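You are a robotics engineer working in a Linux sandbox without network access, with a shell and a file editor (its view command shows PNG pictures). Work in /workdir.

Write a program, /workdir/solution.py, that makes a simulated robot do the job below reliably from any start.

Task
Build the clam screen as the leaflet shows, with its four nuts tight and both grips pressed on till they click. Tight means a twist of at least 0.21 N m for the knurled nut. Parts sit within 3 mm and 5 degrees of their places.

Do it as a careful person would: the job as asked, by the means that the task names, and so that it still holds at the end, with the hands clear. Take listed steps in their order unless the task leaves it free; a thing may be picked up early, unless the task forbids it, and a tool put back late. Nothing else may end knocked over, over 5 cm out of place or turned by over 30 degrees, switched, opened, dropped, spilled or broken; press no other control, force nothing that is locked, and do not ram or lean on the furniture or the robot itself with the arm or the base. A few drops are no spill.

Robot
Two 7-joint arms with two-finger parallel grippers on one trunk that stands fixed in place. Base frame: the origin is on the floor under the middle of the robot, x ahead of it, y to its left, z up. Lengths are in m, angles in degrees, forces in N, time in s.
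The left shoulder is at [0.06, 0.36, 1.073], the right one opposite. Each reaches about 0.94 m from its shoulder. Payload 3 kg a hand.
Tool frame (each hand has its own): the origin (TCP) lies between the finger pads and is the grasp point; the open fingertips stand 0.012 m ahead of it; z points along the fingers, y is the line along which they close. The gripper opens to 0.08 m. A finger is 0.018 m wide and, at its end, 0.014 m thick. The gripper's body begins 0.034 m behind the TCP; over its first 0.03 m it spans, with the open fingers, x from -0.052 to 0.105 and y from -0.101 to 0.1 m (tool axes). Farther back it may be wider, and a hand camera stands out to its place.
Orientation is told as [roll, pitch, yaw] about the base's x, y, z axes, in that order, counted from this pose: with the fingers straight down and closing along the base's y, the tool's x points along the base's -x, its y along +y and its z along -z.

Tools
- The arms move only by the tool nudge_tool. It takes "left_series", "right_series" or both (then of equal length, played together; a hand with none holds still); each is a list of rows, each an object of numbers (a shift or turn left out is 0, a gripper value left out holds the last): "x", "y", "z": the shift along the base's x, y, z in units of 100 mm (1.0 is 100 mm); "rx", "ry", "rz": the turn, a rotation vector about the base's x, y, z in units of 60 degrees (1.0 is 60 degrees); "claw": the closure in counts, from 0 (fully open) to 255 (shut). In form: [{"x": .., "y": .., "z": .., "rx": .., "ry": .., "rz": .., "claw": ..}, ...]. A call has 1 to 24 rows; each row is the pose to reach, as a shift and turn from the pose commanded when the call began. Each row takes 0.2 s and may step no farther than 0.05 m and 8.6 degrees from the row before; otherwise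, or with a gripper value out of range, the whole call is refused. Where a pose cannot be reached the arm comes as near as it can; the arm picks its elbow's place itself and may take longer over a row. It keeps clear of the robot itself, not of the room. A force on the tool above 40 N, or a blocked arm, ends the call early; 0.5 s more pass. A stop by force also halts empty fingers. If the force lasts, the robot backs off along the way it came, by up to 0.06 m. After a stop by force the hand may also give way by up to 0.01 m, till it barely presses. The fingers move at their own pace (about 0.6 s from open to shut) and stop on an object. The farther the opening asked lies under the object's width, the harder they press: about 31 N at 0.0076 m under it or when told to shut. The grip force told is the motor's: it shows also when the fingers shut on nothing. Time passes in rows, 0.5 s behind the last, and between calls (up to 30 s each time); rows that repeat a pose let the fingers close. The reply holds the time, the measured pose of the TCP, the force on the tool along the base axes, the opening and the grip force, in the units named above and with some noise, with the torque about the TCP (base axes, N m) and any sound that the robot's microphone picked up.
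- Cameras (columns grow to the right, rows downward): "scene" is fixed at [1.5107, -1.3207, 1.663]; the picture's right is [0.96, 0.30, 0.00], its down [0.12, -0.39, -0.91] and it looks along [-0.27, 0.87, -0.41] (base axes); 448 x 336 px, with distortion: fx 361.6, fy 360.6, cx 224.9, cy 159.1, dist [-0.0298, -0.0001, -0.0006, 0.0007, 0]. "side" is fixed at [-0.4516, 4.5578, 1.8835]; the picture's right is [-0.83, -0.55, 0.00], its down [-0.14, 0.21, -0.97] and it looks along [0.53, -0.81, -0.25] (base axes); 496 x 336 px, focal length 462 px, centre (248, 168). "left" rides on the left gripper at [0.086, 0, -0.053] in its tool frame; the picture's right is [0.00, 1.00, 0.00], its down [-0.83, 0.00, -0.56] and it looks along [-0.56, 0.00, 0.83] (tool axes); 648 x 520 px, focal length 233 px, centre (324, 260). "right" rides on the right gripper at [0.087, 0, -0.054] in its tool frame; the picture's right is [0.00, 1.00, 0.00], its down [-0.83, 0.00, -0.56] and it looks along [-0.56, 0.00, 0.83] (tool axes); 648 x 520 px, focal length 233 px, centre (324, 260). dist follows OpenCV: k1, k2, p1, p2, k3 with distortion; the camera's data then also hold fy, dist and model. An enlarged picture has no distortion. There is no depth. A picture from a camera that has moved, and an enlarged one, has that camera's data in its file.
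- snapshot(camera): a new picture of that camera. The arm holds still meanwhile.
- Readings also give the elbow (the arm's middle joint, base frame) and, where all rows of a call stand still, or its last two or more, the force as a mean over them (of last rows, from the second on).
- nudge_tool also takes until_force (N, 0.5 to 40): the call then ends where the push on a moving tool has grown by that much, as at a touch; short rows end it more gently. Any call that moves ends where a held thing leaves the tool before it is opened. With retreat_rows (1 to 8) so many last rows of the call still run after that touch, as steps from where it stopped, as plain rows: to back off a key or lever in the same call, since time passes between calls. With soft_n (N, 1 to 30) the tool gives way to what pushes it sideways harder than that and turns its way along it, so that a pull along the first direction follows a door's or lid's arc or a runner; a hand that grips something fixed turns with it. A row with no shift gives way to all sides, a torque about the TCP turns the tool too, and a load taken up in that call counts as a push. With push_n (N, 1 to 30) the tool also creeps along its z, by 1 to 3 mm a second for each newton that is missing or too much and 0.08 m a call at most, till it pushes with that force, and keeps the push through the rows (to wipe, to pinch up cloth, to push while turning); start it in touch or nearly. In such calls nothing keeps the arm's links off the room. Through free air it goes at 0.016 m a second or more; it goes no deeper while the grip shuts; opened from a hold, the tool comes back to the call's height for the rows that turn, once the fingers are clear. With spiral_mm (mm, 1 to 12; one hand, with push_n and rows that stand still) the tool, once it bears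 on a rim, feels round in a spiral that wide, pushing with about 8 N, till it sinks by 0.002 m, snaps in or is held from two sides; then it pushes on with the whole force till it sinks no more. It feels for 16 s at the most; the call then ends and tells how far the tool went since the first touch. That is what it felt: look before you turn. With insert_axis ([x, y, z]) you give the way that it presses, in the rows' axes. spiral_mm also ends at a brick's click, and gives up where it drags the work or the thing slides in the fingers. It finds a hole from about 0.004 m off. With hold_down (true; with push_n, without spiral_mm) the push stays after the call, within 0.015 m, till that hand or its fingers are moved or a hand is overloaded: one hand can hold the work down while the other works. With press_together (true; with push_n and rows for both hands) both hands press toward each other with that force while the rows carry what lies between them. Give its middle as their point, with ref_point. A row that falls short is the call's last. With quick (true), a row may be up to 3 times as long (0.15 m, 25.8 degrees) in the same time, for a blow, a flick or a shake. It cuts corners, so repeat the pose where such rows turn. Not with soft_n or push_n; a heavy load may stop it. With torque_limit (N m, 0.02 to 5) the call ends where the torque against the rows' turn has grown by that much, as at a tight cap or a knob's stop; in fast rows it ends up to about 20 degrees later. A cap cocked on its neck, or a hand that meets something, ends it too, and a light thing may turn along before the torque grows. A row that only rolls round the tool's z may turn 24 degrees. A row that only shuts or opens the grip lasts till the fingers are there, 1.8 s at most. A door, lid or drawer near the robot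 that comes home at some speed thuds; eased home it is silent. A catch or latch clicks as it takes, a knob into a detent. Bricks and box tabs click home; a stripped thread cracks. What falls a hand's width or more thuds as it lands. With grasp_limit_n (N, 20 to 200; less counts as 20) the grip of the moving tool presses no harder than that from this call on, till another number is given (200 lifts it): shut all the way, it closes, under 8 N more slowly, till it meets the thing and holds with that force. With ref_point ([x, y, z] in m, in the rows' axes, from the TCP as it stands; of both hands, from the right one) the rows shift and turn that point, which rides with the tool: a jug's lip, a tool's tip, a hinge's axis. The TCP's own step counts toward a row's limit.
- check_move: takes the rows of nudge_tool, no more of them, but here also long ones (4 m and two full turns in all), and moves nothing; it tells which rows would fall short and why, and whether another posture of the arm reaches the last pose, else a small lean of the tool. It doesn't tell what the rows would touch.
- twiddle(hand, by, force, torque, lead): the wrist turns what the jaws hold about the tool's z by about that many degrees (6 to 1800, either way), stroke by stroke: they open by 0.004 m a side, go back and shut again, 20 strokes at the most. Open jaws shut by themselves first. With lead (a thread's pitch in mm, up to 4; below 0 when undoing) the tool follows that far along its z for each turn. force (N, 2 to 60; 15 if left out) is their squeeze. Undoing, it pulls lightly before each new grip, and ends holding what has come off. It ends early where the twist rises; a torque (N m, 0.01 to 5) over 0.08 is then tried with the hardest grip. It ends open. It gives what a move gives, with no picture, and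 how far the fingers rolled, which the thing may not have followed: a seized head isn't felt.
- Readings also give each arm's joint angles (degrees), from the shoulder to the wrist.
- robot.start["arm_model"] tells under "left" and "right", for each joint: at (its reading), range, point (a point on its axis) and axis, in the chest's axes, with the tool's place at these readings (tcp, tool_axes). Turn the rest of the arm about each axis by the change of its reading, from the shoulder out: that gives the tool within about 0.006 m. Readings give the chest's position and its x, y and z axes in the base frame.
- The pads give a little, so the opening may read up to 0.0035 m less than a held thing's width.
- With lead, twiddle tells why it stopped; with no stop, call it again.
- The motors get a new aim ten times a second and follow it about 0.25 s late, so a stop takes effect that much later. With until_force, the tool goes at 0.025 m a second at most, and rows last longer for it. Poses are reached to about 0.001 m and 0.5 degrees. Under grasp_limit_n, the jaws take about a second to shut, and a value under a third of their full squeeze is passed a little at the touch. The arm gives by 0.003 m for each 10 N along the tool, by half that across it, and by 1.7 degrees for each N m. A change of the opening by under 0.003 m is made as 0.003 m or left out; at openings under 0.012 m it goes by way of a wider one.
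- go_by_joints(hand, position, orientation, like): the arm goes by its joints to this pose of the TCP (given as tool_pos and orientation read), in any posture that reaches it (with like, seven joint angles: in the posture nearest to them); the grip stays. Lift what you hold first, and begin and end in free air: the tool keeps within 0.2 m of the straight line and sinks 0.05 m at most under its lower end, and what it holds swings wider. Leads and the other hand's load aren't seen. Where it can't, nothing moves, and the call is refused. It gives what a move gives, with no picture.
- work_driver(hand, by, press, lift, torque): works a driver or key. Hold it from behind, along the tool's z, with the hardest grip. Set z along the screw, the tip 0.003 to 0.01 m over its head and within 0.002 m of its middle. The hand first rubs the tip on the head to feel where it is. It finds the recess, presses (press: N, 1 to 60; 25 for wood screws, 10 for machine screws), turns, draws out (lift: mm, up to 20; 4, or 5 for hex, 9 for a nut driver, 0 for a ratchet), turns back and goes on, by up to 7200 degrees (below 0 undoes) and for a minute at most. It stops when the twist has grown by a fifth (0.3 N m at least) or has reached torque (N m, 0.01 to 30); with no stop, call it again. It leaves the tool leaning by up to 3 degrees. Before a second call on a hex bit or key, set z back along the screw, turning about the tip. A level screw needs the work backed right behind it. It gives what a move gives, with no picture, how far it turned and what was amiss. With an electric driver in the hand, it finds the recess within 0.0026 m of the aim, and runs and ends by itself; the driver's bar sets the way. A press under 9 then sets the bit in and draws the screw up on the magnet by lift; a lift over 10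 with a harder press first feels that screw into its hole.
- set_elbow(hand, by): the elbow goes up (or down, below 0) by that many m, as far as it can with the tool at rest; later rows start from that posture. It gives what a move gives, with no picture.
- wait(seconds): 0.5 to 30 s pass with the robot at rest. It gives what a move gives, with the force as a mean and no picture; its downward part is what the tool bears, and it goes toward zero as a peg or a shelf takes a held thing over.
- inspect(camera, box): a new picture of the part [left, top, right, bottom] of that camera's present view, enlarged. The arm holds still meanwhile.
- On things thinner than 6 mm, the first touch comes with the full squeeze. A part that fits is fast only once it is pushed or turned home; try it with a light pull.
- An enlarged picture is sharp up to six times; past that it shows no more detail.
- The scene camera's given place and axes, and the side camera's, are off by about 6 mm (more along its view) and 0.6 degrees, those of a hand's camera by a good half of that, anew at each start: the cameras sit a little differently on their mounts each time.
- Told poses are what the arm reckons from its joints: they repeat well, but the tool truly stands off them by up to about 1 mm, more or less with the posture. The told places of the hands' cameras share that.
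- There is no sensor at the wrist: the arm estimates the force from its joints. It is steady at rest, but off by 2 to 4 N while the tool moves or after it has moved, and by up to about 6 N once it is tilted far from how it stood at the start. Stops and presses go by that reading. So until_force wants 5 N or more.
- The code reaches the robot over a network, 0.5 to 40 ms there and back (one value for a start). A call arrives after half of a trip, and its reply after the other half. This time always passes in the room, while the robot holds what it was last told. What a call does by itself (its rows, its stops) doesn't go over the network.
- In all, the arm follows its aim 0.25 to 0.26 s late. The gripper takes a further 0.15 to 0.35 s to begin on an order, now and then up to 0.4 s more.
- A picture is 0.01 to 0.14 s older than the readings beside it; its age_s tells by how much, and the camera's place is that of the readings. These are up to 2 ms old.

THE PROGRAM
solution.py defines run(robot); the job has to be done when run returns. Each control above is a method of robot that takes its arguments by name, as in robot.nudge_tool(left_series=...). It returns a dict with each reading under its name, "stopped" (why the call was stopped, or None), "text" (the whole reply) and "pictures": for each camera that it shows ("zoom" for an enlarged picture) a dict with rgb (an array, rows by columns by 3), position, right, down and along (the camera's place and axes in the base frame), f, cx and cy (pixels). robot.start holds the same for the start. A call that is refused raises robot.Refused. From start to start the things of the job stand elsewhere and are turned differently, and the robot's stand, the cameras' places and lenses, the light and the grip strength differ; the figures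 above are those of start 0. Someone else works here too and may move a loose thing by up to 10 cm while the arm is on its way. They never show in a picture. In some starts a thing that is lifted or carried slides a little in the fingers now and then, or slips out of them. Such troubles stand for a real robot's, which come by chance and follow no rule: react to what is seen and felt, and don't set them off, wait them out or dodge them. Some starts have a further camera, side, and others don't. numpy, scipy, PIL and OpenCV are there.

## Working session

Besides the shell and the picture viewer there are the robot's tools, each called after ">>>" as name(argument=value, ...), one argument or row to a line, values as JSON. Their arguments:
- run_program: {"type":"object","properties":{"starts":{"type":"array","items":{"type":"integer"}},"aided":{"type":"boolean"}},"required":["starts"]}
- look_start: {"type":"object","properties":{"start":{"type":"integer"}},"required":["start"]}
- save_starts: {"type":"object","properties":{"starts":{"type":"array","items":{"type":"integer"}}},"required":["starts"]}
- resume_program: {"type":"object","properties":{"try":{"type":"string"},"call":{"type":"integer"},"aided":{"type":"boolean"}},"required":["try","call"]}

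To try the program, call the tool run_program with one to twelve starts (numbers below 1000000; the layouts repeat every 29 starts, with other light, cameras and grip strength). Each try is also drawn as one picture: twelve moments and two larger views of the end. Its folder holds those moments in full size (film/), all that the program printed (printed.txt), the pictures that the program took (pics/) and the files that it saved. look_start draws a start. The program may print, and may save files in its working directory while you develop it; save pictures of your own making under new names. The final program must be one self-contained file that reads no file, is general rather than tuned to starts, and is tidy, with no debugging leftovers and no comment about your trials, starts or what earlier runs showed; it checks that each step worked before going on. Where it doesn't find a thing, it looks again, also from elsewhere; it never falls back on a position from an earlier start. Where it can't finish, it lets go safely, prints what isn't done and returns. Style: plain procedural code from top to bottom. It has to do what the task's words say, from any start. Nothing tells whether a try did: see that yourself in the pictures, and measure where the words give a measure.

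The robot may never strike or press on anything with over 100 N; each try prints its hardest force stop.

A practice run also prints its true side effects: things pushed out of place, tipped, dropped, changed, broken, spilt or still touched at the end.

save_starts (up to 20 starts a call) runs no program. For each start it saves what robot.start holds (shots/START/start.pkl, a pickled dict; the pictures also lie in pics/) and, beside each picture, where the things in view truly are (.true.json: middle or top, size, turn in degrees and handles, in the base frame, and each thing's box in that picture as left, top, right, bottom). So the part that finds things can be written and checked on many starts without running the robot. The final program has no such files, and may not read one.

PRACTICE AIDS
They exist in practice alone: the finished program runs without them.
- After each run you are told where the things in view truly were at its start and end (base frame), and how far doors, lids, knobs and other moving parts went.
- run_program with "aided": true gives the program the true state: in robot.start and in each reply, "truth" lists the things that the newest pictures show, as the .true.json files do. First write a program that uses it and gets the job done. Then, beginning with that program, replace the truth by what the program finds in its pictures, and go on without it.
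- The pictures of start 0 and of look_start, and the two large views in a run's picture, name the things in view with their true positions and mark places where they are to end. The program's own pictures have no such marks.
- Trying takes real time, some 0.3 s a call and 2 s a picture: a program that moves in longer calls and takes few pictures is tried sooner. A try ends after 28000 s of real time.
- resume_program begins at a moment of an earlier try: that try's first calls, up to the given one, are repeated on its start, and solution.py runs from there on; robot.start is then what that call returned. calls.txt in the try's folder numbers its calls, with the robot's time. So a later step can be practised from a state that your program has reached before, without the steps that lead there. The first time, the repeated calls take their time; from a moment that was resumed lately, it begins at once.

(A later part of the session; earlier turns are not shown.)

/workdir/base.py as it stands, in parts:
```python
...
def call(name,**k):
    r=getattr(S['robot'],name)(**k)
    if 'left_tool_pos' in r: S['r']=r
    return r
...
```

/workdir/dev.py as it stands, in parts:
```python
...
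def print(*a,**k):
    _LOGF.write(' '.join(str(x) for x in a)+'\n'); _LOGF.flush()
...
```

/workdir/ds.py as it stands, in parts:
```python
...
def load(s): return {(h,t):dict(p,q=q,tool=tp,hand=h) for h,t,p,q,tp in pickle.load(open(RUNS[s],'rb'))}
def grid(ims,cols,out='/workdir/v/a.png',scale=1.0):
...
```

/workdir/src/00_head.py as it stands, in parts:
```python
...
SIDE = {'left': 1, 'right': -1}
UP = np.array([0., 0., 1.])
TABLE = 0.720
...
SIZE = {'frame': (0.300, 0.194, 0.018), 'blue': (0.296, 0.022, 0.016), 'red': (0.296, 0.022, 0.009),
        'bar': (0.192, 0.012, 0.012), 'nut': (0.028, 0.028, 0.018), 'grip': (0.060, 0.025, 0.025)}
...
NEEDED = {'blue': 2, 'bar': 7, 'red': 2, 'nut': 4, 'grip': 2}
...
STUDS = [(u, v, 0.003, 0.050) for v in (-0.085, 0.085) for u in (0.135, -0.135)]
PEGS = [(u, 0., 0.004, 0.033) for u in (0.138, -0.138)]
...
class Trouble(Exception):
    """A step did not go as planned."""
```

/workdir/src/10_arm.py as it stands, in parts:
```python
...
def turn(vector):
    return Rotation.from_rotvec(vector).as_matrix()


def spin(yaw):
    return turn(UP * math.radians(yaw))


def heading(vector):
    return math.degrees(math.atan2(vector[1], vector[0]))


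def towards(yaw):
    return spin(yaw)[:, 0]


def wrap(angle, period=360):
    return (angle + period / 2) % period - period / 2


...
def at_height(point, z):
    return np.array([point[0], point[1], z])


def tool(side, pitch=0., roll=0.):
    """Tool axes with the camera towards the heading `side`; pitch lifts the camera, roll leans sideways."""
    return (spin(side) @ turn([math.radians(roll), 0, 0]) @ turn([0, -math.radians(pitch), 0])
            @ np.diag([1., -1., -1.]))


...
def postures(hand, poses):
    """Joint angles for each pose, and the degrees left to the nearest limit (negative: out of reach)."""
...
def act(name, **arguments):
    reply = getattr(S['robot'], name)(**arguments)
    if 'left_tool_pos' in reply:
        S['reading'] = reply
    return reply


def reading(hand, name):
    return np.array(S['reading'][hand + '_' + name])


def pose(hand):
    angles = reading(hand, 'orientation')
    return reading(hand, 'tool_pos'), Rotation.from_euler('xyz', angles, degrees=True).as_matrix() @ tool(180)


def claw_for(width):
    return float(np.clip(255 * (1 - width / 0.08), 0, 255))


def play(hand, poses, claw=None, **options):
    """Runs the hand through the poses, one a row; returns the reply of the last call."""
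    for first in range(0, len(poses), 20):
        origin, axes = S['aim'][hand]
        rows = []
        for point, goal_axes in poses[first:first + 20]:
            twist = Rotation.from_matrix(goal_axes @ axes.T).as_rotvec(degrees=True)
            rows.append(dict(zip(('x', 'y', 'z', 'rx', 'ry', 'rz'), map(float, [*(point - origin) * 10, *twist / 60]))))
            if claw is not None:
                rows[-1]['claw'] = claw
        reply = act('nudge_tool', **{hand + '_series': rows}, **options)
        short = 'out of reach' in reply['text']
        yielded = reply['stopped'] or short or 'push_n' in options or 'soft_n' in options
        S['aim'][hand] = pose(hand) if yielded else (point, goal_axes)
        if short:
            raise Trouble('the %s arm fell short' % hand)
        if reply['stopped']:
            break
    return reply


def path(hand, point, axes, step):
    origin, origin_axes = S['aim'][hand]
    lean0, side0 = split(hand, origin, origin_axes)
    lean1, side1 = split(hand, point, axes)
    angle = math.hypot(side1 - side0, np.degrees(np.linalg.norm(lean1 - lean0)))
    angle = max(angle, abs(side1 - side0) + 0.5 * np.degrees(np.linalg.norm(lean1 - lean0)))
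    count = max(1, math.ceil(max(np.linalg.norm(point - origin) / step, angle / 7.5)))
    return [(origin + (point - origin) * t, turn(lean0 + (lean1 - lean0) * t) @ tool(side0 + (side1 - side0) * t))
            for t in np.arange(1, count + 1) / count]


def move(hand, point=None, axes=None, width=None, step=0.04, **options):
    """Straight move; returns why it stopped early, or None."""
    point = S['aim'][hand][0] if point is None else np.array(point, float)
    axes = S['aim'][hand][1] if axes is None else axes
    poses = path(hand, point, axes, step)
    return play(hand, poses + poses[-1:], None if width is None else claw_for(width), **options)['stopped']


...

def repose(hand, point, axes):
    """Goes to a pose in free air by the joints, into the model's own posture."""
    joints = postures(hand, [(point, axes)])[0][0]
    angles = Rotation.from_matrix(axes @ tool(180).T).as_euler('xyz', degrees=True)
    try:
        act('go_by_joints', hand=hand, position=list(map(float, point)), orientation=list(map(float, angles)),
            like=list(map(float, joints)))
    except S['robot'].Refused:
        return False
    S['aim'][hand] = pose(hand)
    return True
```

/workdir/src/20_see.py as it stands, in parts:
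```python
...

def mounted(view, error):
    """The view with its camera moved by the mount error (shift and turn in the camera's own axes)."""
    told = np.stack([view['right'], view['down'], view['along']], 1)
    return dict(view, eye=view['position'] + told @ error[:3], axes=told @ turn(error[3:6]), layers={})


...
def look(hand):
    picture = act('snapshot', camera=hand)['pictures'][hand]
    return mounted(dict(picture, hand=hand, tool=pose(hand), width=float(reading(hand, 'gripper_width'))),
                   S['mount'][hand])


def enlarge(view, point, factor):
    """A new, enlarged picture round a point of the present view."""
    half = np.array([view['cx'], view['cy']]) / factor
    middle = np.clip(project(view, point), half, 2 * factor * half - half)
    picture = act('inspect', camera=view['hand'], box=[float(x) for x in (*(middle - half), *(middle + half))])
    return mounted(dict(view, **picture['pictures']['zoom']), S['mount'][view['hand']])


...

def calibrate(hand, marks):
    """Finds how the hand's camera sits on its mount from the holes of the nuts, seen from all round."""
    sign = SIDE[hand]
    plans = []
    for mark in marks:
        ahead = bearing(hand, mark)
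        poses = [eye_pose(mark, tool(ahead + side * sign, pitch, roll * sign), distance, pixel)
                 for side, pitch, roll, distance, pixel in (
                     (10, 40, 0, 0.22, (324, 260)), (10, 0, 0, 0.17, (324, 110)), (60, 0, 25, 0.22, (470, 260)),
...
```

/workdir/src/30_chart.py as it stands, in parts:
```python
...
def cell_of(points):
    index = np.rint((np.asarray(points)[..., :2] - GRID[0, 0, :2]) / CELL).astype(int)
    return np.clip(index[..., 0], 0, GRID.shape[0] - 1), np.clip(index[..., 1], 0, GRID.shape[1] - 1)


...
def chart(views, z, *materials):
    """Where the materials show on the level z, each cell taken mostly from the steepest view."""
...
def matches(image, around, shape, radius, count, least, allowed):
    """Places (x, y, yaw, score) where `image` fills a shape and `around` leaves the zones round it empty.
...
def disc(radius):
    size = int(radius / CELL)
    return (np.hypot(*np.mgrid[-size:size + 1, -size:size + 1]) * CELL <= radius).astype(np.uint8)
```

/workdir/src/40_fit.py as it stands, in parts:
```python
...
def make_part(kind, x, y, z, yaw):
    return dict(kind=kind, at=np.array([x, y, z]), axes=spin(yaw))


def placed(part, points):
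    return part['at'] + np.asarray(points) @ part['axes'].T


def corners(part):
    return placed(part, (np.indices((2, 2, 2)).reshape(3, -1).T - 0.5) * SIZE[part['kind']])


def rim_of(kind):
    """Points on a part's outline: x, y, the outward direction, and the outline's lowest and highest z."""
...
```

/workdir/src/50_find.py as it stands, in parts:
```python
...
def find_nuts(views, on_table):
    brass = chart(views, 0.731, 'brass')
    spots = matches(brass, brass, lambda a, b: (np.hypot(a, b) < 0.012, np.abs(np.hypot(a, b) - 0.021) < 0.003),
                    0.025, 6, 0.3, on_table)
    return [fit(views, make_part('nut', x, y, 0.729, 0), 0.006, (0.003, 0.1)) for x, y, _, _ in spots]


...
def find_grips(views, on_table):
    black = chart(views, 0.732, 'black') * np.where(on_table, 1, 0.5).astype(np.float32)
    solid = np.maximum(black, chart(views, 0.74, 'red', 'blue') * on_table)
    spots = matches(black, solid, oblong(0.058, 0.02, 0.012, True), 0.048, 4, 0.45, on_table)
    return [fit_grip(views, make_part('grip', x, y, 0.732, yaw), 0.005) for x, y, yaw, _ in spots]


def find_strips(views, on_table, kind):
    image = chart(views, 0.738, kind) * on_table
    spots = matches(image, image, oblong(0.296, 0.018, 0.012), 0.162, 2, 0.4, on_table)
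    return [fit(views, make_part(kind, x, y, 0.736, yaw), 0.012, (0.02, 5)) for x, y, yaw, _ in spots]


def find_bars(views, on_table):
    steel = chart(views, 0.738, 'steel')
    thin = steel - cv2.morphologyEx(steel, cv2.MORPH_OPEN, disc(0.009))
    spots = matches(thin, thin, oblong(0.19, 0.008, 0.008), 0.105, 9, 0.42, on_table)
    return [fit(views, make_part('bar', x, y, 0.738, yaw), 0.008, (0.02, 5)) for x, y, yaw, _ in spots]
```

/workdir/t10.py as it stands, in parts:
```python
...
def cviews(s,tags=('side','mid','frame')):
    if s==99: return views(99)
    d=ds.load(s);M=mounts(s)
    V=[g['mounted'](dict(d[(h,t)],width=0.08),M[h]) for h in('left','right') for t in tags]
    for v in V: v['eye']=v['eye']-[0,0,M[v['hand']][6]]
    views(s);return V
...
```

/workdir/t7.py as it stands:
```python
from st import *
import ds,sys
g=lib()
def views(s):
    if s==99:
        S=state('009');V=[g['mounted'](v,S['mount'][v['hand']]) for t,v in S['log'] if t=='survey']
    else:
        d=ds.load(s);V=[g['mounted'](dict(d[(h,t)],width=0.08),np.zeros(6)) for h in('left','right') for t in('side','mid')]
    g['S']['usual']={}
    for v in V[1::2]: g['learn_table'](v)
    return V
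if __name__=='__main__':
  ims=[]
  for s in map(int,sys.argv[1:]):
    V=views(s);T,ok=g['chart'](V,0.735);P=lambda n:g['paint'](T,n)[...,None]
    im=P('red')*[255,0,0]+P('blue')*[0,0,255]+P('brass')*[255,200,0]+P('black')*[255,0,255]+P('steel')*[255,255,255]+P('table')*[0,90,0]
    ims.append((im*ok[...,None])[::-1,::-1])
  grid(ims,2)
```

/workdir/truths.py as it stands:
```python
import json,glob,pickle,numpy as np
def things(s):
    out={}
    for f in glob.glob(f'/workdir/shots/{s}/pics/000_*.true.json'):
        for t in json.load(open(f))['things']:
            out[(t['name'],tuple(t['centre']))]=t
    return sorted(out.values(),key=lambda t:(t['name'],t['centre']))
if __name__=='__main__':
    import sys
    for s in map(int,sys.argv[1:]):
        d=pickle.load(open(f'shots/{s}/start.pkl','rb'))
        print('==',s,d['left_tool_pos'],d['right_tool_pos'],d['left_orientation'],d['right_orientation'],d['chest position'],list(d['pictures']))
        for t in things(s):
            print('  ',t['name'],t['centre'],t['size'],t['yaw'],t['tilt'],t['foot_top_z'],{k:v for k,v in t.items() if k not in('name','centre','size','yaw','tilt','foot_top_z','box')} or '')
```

```bash
cd /workdir && python3 - <<'E'
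s=open('src/10_arm.py').read()
s=s.replace('''    angles = reading(hand, 'orientation')
    return reading(hand, 'tool_pos'), Rotation.from_euler('xyz', angles, degrees=True).as_matrix() @ tool(180)
''','''    axes = Rotation.from_euler('xyz', reading(hand, 'orientation'), degrees=True).as_matrix() @ tool(180)
    return reading(hand, 'tool_pos') - UP * S['sag'][hand], axes
''')
a=s.index('def play(');b=s.index('def path(')
s=s[:a]+'''def play(series, claw=None, **options):
    """Runs each hand through its poses, one a row; returns the reply of the last call."""
    for first in range(0, max(map(len, series.values())), 20):
        rows = {}
        for hand, poses in series.items():
            origin, start = S['aim'][hand]
            steps = [[*(point - origin) * 10, *Rotation.from_matrix(axes @ start.T).as_rotvec(degrees=True) / 60]
                     + [claw] * (claw is not None) for point, axes in poses[first:first + 20]]
            rows[hand + '_series'] = [dict(zip(('x', 'y', 'z', 'rx', 'ry', 'rz', 'claw'), map(float, s))) for s in steps]
        reply = act('nudge_tool', **rows, **options)
        short = 'out of reach' in reply['text']
        yielded = reply['stopped'] or short or 'push_n' in options or 'soft_n' in options
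        for hand, poses in series.items():
            S['aim'][hand] = pose(hand) if yielded else poses[first:first + 20][-1]
        if short:
            raise Trouble('an arm fell short')
        if reply['stopped']:
            break
    return reply


'''+s[b:]
s=s.replace('''    angle = math.hypot(side1 - side0, np.degrees(np.linalg.norm(lean1 - lean0)))
    angle = max(angle, abs(side1 - side0) + 0.5 * np.degrees(np.linalg.norm(lean1 - lean0)))
''','''    angle = abs(side1 - side0) + np.degrees(np.linalg.norm(lean1 - lean0))
''').replace("angle / 7.5","angle / 8.4")
a=s.index('def move(');b=s.index('def repose(')
s=s[:a]+'''def advance(hand, point=None, axes=None, width=None, step=0.04, **options):
    """Straight move; returns why it stopped early, or None."""
    point = S['aim'][hand][0] if point is None else np.array(point, float)
    poses = path(hand, point, S['aim'][hand][1] if axes is None else axes, step)
    return play({hand: poses + poses[-1:]}, None if width is None else claw_for(width), **options)['stopped']


def move(hand, *goal, **options):
    stopped = advance(hand, *goal, **options)
    if stopped:
        raise Trouble(stopped)


def set_jaws(hand, width):
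    """Opens or shuts the fingers; returns the opening reached."""
    play({hand: [S['aim'][hand]] * 4}, claw_for(width))
    return float(reading(hand, 'gripper_width'))


'''+s[b:]
s=s.replace("position=list(map(float, point)), orientation=list(map(float, angles)),\n            like=list(map(float, joints)))","position=(point + UP * S['sag'][hand]).tolist(), orientation=angles.tolist(),\n            like=joints.tolist())")
open('src/10_arm.py','w').write(s)

s=open('src/20_see.py').read()
s=s.replace('''def mounted(view, error):
    """The view with its camera moved by the mount error (shift and turn in the camera's own axes)."""
    told = np.stack([view['right'], view['down'], view['along']], 1)
    return dict(view, eye=view['position'] + told @ error[:3], axes=told @ turn(error[3:6]), layers={})
''','''def mounted(view, error=None):
    """The view with its camera put right by the mount's error: a shift and a turn in its own axes, and a sag."""
    error = np.r_[S['mount'][view['hand']], S['sag'][view['hand']]] if error is None else error
    told = np.stack([view['right'], view['down'], view['along']], 1)
    return dict(view, eye=view['position'] + told @ error[:3] - UP * error[6], axes=told @ turn(error[3:6]), layers={})
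''')
s=s.replace('''    return mounted(dict(picture, hand=hand, tool=pose(hand), width=float(reading(hand, 'gripper_width'))),
                   S['mount'][hand])''','''    return mounted(dict(picture, hand=hand, tool=pose(hand), width=float(reading(hand, 'gripper_width'))))''')
s=s.replace("picture['pictures']['zoom']), S['mount'][view['hand']])","picture['pictures']['zoom']))")
a=s.index('def calibrate(')
s=s[:a]
open('src/20_see.py','w').write(s)
E
cat >> src/50_find.py <<'E'
def frame_rims():
    """Outline of the frame with what has been built on it."""
    rim = rim_of('frame')
    rims = []
    for v in (-0.085, 0.085):
        layers = [seat for seat in S['built'] if seat['kind'] in ('blue', 'red') and seat['at'][1] * v > 0]
        if layers:
            strip = rim_of('blue') + [0, v, 0, 0, 0.017, 0.017 + 0.009 * (len(layers) - 1)]
            rims.append((strip, ('blue', 'red')))
            rim = rim[rim[:, 3] * rim[:, 1] * v == 0 if False else (rim[:, 3] == 0) | (rim[:, 1] * v < 0)]
    return rims + [(rim, ('steel',))]


def find_frame(views):
    image = chart(views, 0.74, 'steel', 'blue', 'red')
    for x, y, yaw, _ in matches(image, image, ring, 0.2, 1, 0.3, S['top'] > 0.03):
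        before = heading(S['frame']['axes'][:, 0]) if 'frame' in S else 90
        frame = fit(views, make_part('frame', x, y, 0.729, before + wrap(yaw - before, 180)), 0.008, rims=frame_rims())
        if frame['seen'] > 0.4:
            return frame
    raise Trouble('the frame is not in sight')


def on_frame(seat, frame=None):
    frame = frame or S['frame']
    return dict(seat, at=placed(frame, seat['at']), axes=frame['axes'] @ seat['axes'])


def footprint(part, margin):
    local = np.abs((GRID - at_height(part['at'], 0)) @ spin(heading(part['axes'][:, 0])))
    return (local[..., 0] < SIZE[part['kind']][0] / 2 + margin) & (local[..., 1] < SIZE[part['kind']][1] / 2 + margin)


def take_stock(views):
    """Finds the frame, the loose parts and what else stands on the table."""
    S['frame'] = find_frame(views)
    views = [dict(view, hidden=[corners(on_frame(seat)) for seat in S['built']]) for view in views]
    on_table = S['top'] > 0
    finders = {'blue': lambda: find_strips(views, on_table, 'blue'), 'red': lambda: find_strips(views, on_table, 'red'),
               'bar': lambda: find_bars(views, S['top'] > 0.025), 'nut': lambda: find_nuts(views, on_table),
               'grip': lambda: find_grips(views, on_table)}
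    S['loose'] = []
    for kind, finder in finders.items():
        missing = NEEDED[kind] - sum(seat['kind'] == kind for seat in S['built'])
        kept = []
        for part in sorted(finder() if missing else [], key=lambda part: -part['seen']):
            if part['seen'] > 0.35 and all(np.linalg.norm(part['at'] - other['at']) > 0.01 for other in kept):
                kept.append(part)
        S['loose'] += kept[:missing]
    racks = chart(views, 0.73, 'black') * (S['top'] > 0.006) > 0.5
    for part in [S['frame']] + [part for part in S['loose'] if part['kind'] == 'grip']:
        racks &= ~footprint(part, 0.006)
    bare = chart(views, TABLE, 'table', 'red', 'blue', 'black')
    tall = cv2.morphologyEx(((bare < 0.5) & (GRID[..., 0] > 0.85)).astype(np.uint8), cv2.MORPH_OPEN, disc(0.025)) > 0
    S['ground'] = np.where(tall & ~footprint(S['frame'], 0.01), 0.95, np.where(ndimage.binary_opening(racks), 0.732, TABLE))


E
sed -i 's/rim\[rim\[:, 3\] \* rim\[:, 1\] \* v == 0 if False else (rim\[:, 3\] == 0) | (rim\[:, 1\] \* v < 0)\]/rim[(rim[:, 3] == 0) | (rim[:, 1] * v < 0)]/; s/0.025, 6, 0.3, on_table)/0.025, 8, 0.4, on_table)/' src/50_find.py
cat > src/60_plan.py <<'E'
# ---------------------------------------------------------------- room for the hands

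def lattice(*spans, step):
    return np.stack(np.meshgrid(*[np.linspace(a, b, 1 + math.ceil((b - a) / step)) for a, b in spans]), -1).reshape(-1, 3)


def stamp(top, points):
    np.maximum.at(top, cell_of(points), points[:, 2])


def solid(part):
    points = lattice(*[(-size / 2, size / 2) for size in SIZE[part['kind']]], step=0.0016)
    if part['kind'] == 'nut':
        points = points[np.hypot(points[:, 0], points[:, 1]) < 0.0141]
    if part['kind'] == 'frame':
        points = points[(np.abs(points[:, 0]) > 0.126) | (np.abs(points[:, 1]) > 0.073)]
        points = np.concatenate([points] + [lattice((u - r, u + r), (v - r, v + r), (z, z), step=0.0016)
                                            for u, v, r, z in STUDS + PEGS])
    return placed(part, points)


def heights(parts):
    top = S['ground'].copy()
    for part in parts:
        stamp(top, solid(part))
    return top


def things(but=None):
    return [part for part in S['loose'] if part is not but] + [S['frame']] + [on_frame(seat) for seat in S['built']]


def finger_points(width):
    return np.array([(x, sign * (width / 2 + t * thickness), z) for x in (-0.009, -0.003, 0.003, 0.009) for sign in (1, -1)
                     for z, thickness in ((0.012, 0.014), (0.002, 0.015), (-0.008, 0.018), (-0.02, 0.024), (-0.03, 0.028))
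                     for t in (0, 0.25, 0.5, 0.75, 1)])


BODY = np.concatenate([
    lattice((-0.021, 0.021), (-0.101, 0.101), (-0.034, -0.034), step=0.008),
    lattice((-0.032, 0.032), (-0.103, 0.103), (-0.055, -0.055), step=0.008),
    lattice((0.08, 0.095), (-0.017, 0.017), (-0.048, -0.048), step=0.008),
    lattice((0.035, 0.105), (-0.017, 0.017), (-0.062, -0.062), step=0.008),
    lattice((0.113, 0.113), (-0.017, 0.017), (-0.09, -0.076), step=0.008),
    lattice((-0.052, -0.03), (-0.03, 0.03), (-0.09, -0.043), step=0.008),
    [(*towards(a)[:2] * radius, z) for a in range(0, 360, 10) for radius, z in ((0.048, -0.11), (0.06, -0.15), (0.09, -0.2))]])


def room(top, poses, width):
    """Height by which the hand clears everything in each pose, less the margins wanted."""
    points, axes = np.array([p for p, _ in poses]), np.array([r for _, r in poses])
    least = []
    for shape, spread, margin in ((finger_points(width), 3, 0.0012), (BODY, 7, 0.005)):
        hand = points[:, None] + shape @ axes.transpose(0, 2, 1)
        least.append((hand[..., 2] - ndimage.maximum_filter(top, spread)[cell_of(hand)]).min(1) - margin)
    return np.minimum(*least)


def strain(hand, poses, top, width):
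    """Cost of each pose: infinite where the hand doesn't fit or reach, small where it does with ease."""
    cost = np.full(len(poses), np.inf)
    free = np.flatnonzero(room(top, poses, width) > 0)
    if len(free):
        slack = postures(hand, [poses[i] for i in free])[1]
        cost[free] = np.where(slack > 1, (np.maximum(25 - slack, 0) / 12) ** 2, np.inf)
    return cost


def reach_from(hand, points):
    return np.hypot(points[..., 0] - 0.06, points[..., 1] - 0.36 * SIDE[hand])


# ---------------------------------------------------------------- where the frame goes

def frame_points(places, local):
    """World points of the frame's local points, for each place (x, y, yaw)."""
    cos, sin = np.cos(np.radians(places[..., 2:])), np.sin(np.radians(places[..., 2:]))
    u, v = np.asarray(local).T[:2]
    return np.stack([places[..., :1] + cos * u - sin * v, places[..., 1:2] + sin * u + cos * v], -1)


def stretch(places):
    """The longest reach that building on the frame asks of an arm there."""
    studs = frame_points(places, STUDS)
    strips = reach_from('left', frame_points(places, [(u, v) for v in (-0.085, 0.085) for u in (-0.06, 0.06)]))
    bars = reach_from('right', frame_points(places, [(-0.099, 0), (0.099, 0)])) - 0.03
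    return np.max([np.minimum(reach_from('left', studs), reach_from('right', studs)).max(-1),
                   strips.reshape(-1, 2, 2).min(-1).max(-1), bars.max(-1)], 0)


def plan_slide():
    """The best straight slide of the frame: its places along the way, or None if none helps."""
    start = np.r_[S['frame']['at'][:2], heading(S['frame']['axes'][:, 0])]
    small = [part for part in S['loose'] if part['kind'] in ('nut', 'grip')]
    fixed = heights([part for part in S['loose'] if part['kind'] not in ('nut', 'grip')]) > TABLE + 0.001
    gap = ndimage.distance_transform_edt(~fixed) * CELL
    outline = lattice((-0.15, 0.15), (-0.097, 0.097), (0, 0), step=0.008)
    outline = outline[(np.abs(outline[:, 0]) > 0.149) | (np.abs(outline[:, 1]) > 0.096)]
    places = np.stack(np.meshgrid(np.arange(0.58, 0.9, 0.005), np.arange(-0.25, 0.2, 0.01), start[2] + np.arange(-40, 41, 2.5)),
                      -1).reshape(-1, 3)
    places = places[stretch(places) < stretch(start[None])[0] - 0.005]
    cells = cell_of(frame_points(places, outline))
    clear, inland = gap[cells].min(1), S['top'][cells].min(1)
    cost = (np.maximum(stretch(places), 0.745) + 0.02 * np.hypot(*(places - start)[:, :2].T)
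            + 0.0002 * np.abs(wrap(places[:, 2] - 90, 180)) + 0.3 * np.maximum(0.025 - clear, 0) + 0.3 * np.maximum(0.012 - inland, 0))
    for part in small:
        cost += 0.002 * (np.linalg.norm(frame_points(places, outline[::3]) - part['at'][:2], axis=-1).min(1) < 0.04)
    cost[(clear < 0.008) | (inland <= 0)] = np.inf
    tight = min(gap[cell_of(frame_points(start, outline))].min() - 0.002, 0.008)
    for i in np.argsort(cost)[:np.isfinite(cost).sum()]:
        way = np.linspace(start, places[i], 25)
        if gap[cell_of(frame_points(way, outline))].min() >= tight:
            return way
    return None


E
cat > t11.py <<'E'
from t10 import *
S=g['S']
class R: start=pickle.load(open('/workdir/shots/0/start.pkl','rb'))
def stock(s):
    S.clear();S.update(robot=R,built=[],mount={h:np.zeros(6) for h in g['SIDE']},sag={h:0 for h in g['SIDE']},usual={})
    V=cviews(s);S['top']=g['table_top'](V);g['take_stock'](V);return V
def pic(way=None):
    top=g['heights'](g['things']());im=np.dstack([np.clip((top-0.715)*6000,0,255)*(S['top']>0)]*3)
    if way is not None:
        P=g['frame_points'](way[-1],g['lattice']((-.15,.15),(-.097,.097),(0,0),step=0.01));im[g['cell_of'](P)]=(255,0,0)
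    return im[::-1,::-1]
if __name__=='__main__':
  ims=[]
  for s in map(int,sys.argv[1:]):
    stock(s);t0=time.time();o='';way0=None
    for k in range(3):
        F=S['frame'];st=g['stretch'](np.r_[F['at'][:2],g['heading'](F['axes'][:,0])][None])[0];o+=' %.3f'%st
        if st<0.77: break
        way=g['plan_slide']()
        if way is None: o+=' none';break
        o+=' -> '+str(way[-1].round(3));way0=way
        S['frame']=g['make_part']('frame',*way[-1][:2],0.729,way[-1][2])
    print(s,'%.1fs'%(time.time()-t0),''.join(p['kind'][0] for p in S['loose']),o);ims.append(pic())
  grid(ims,3,scale=0.7)
E
sed -i "s/g\['mounted'\](v,S\['mount'\]\[v\['hand'\]\])/g['mounted'](v,np.r_[S['mount'][v['hand']],S['lift'][v['hand']]])/; s/width=0.08),np.zeros(6))/width=0.08),np.zeros(7))/" t7.py; sed -i "/v\['eye'\]=v\['eye'\]-/d" t10.py
python3 t11.py 99 0 1 3 4 5 6 7 8 9 15 16 17 21 22 25 27 28 2>&1 | grep -v -i warn
```

```text
  return v['o']+d*((z-v['o'][2])/d[...,2:])
  return v['o']+d*((z-v['o'][2])/d[...,2:])
99 0.7s bbrrbbbbbbbnnnngg  0.853 -> [ 0.645  0.    84.163] 0.743
0 1.3s bbrrbbbbbbbnnnngg  0.946 -> [ 6.7500e-01 -2.0000e-02  9.0198e+01] 0.769
1 1.2s bbrrbbbbbbbnnnngg  0.932 -> [ 6.7000e-01 -1.0000e-02  8.9448e+01] 0.762
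3 1.6s bbrrbbbbbbbnnnngg  0.948 -> [ 0.67  -0.09  89.714] 0.797 none
4 1.7s bbrrbbbbbbbnnnngg  0.943 -> [ 0.725  0.    -0.474] 0.847 none
5 0.9s bbrrbbbbbbbnnnngg  0.884 -> [ 6.4000e-01 -1.0000e-02  8.9516e+01] 0.734
6 0.8s bbrrbbbbbbbnnnngg  0.871 -> [ 6.2500e-01 -1.0000e-02  9.0882e+01] 0.719
7 1.0s bbrrbbbbbbbnnnngg  0.901 -> [ 6.2000e-01 -9.0000e-02  9.1295e+01] 0.752
8 0.7s bbrrbbbbbbbnnnngg  0.855 -> [ 6.3500e-01 -4.0000e-02  9.1025e+01] 0.741
9 1.1s bbrrbbbbbbbnnnngg  0.919 -> [ 6.2500e-01 -2.0000e-02  8.9368e+01] 0.726
15 0.7s bbrrbbbbbbbnnnngg  0.854 -> [6.4500e-01 4.0000e-02 9.0341e+01] 0.738
16 0.8s bbrrbbbbbbbnnnngg  0.871 -> [6.6500e-01 2.0000e-02 9.0937e+01] 0.743
17 1.0s bbrrbbbbbbbnnnngg  0.885 -> [ 6.2000e-01 -7.0000e-02  9.0785e+01] 0.742
21 0.8s bbrrbbbbbbbnnnngg  0.869 -> [ 6.4000e-01 -3.0000e-02  9.0048e+01] 0.742
22 1.1s bbrrbbbbbbbnnnngg  0.917 -> [ 6.3000e-01 -6.0000e-02  9.1428e+01] 0.745
25 1.0s bbrrbbbbbbbnnnngg  0.888 -> [ 6.3500e-01 -4.0000e-02  8.9721e+01] 0.743
27 1.2s bbrrbbbbbbbnnnngg  0.917 -> [ 6.2500e-01 -6.0000e-02  8.9355e+01] 0.744
28 0.8s bbrrbbbbbbbnnnngg  0.867 -> [ 6.2500e-01 -6.0000e-02  8.8871e+01] 0.745
```

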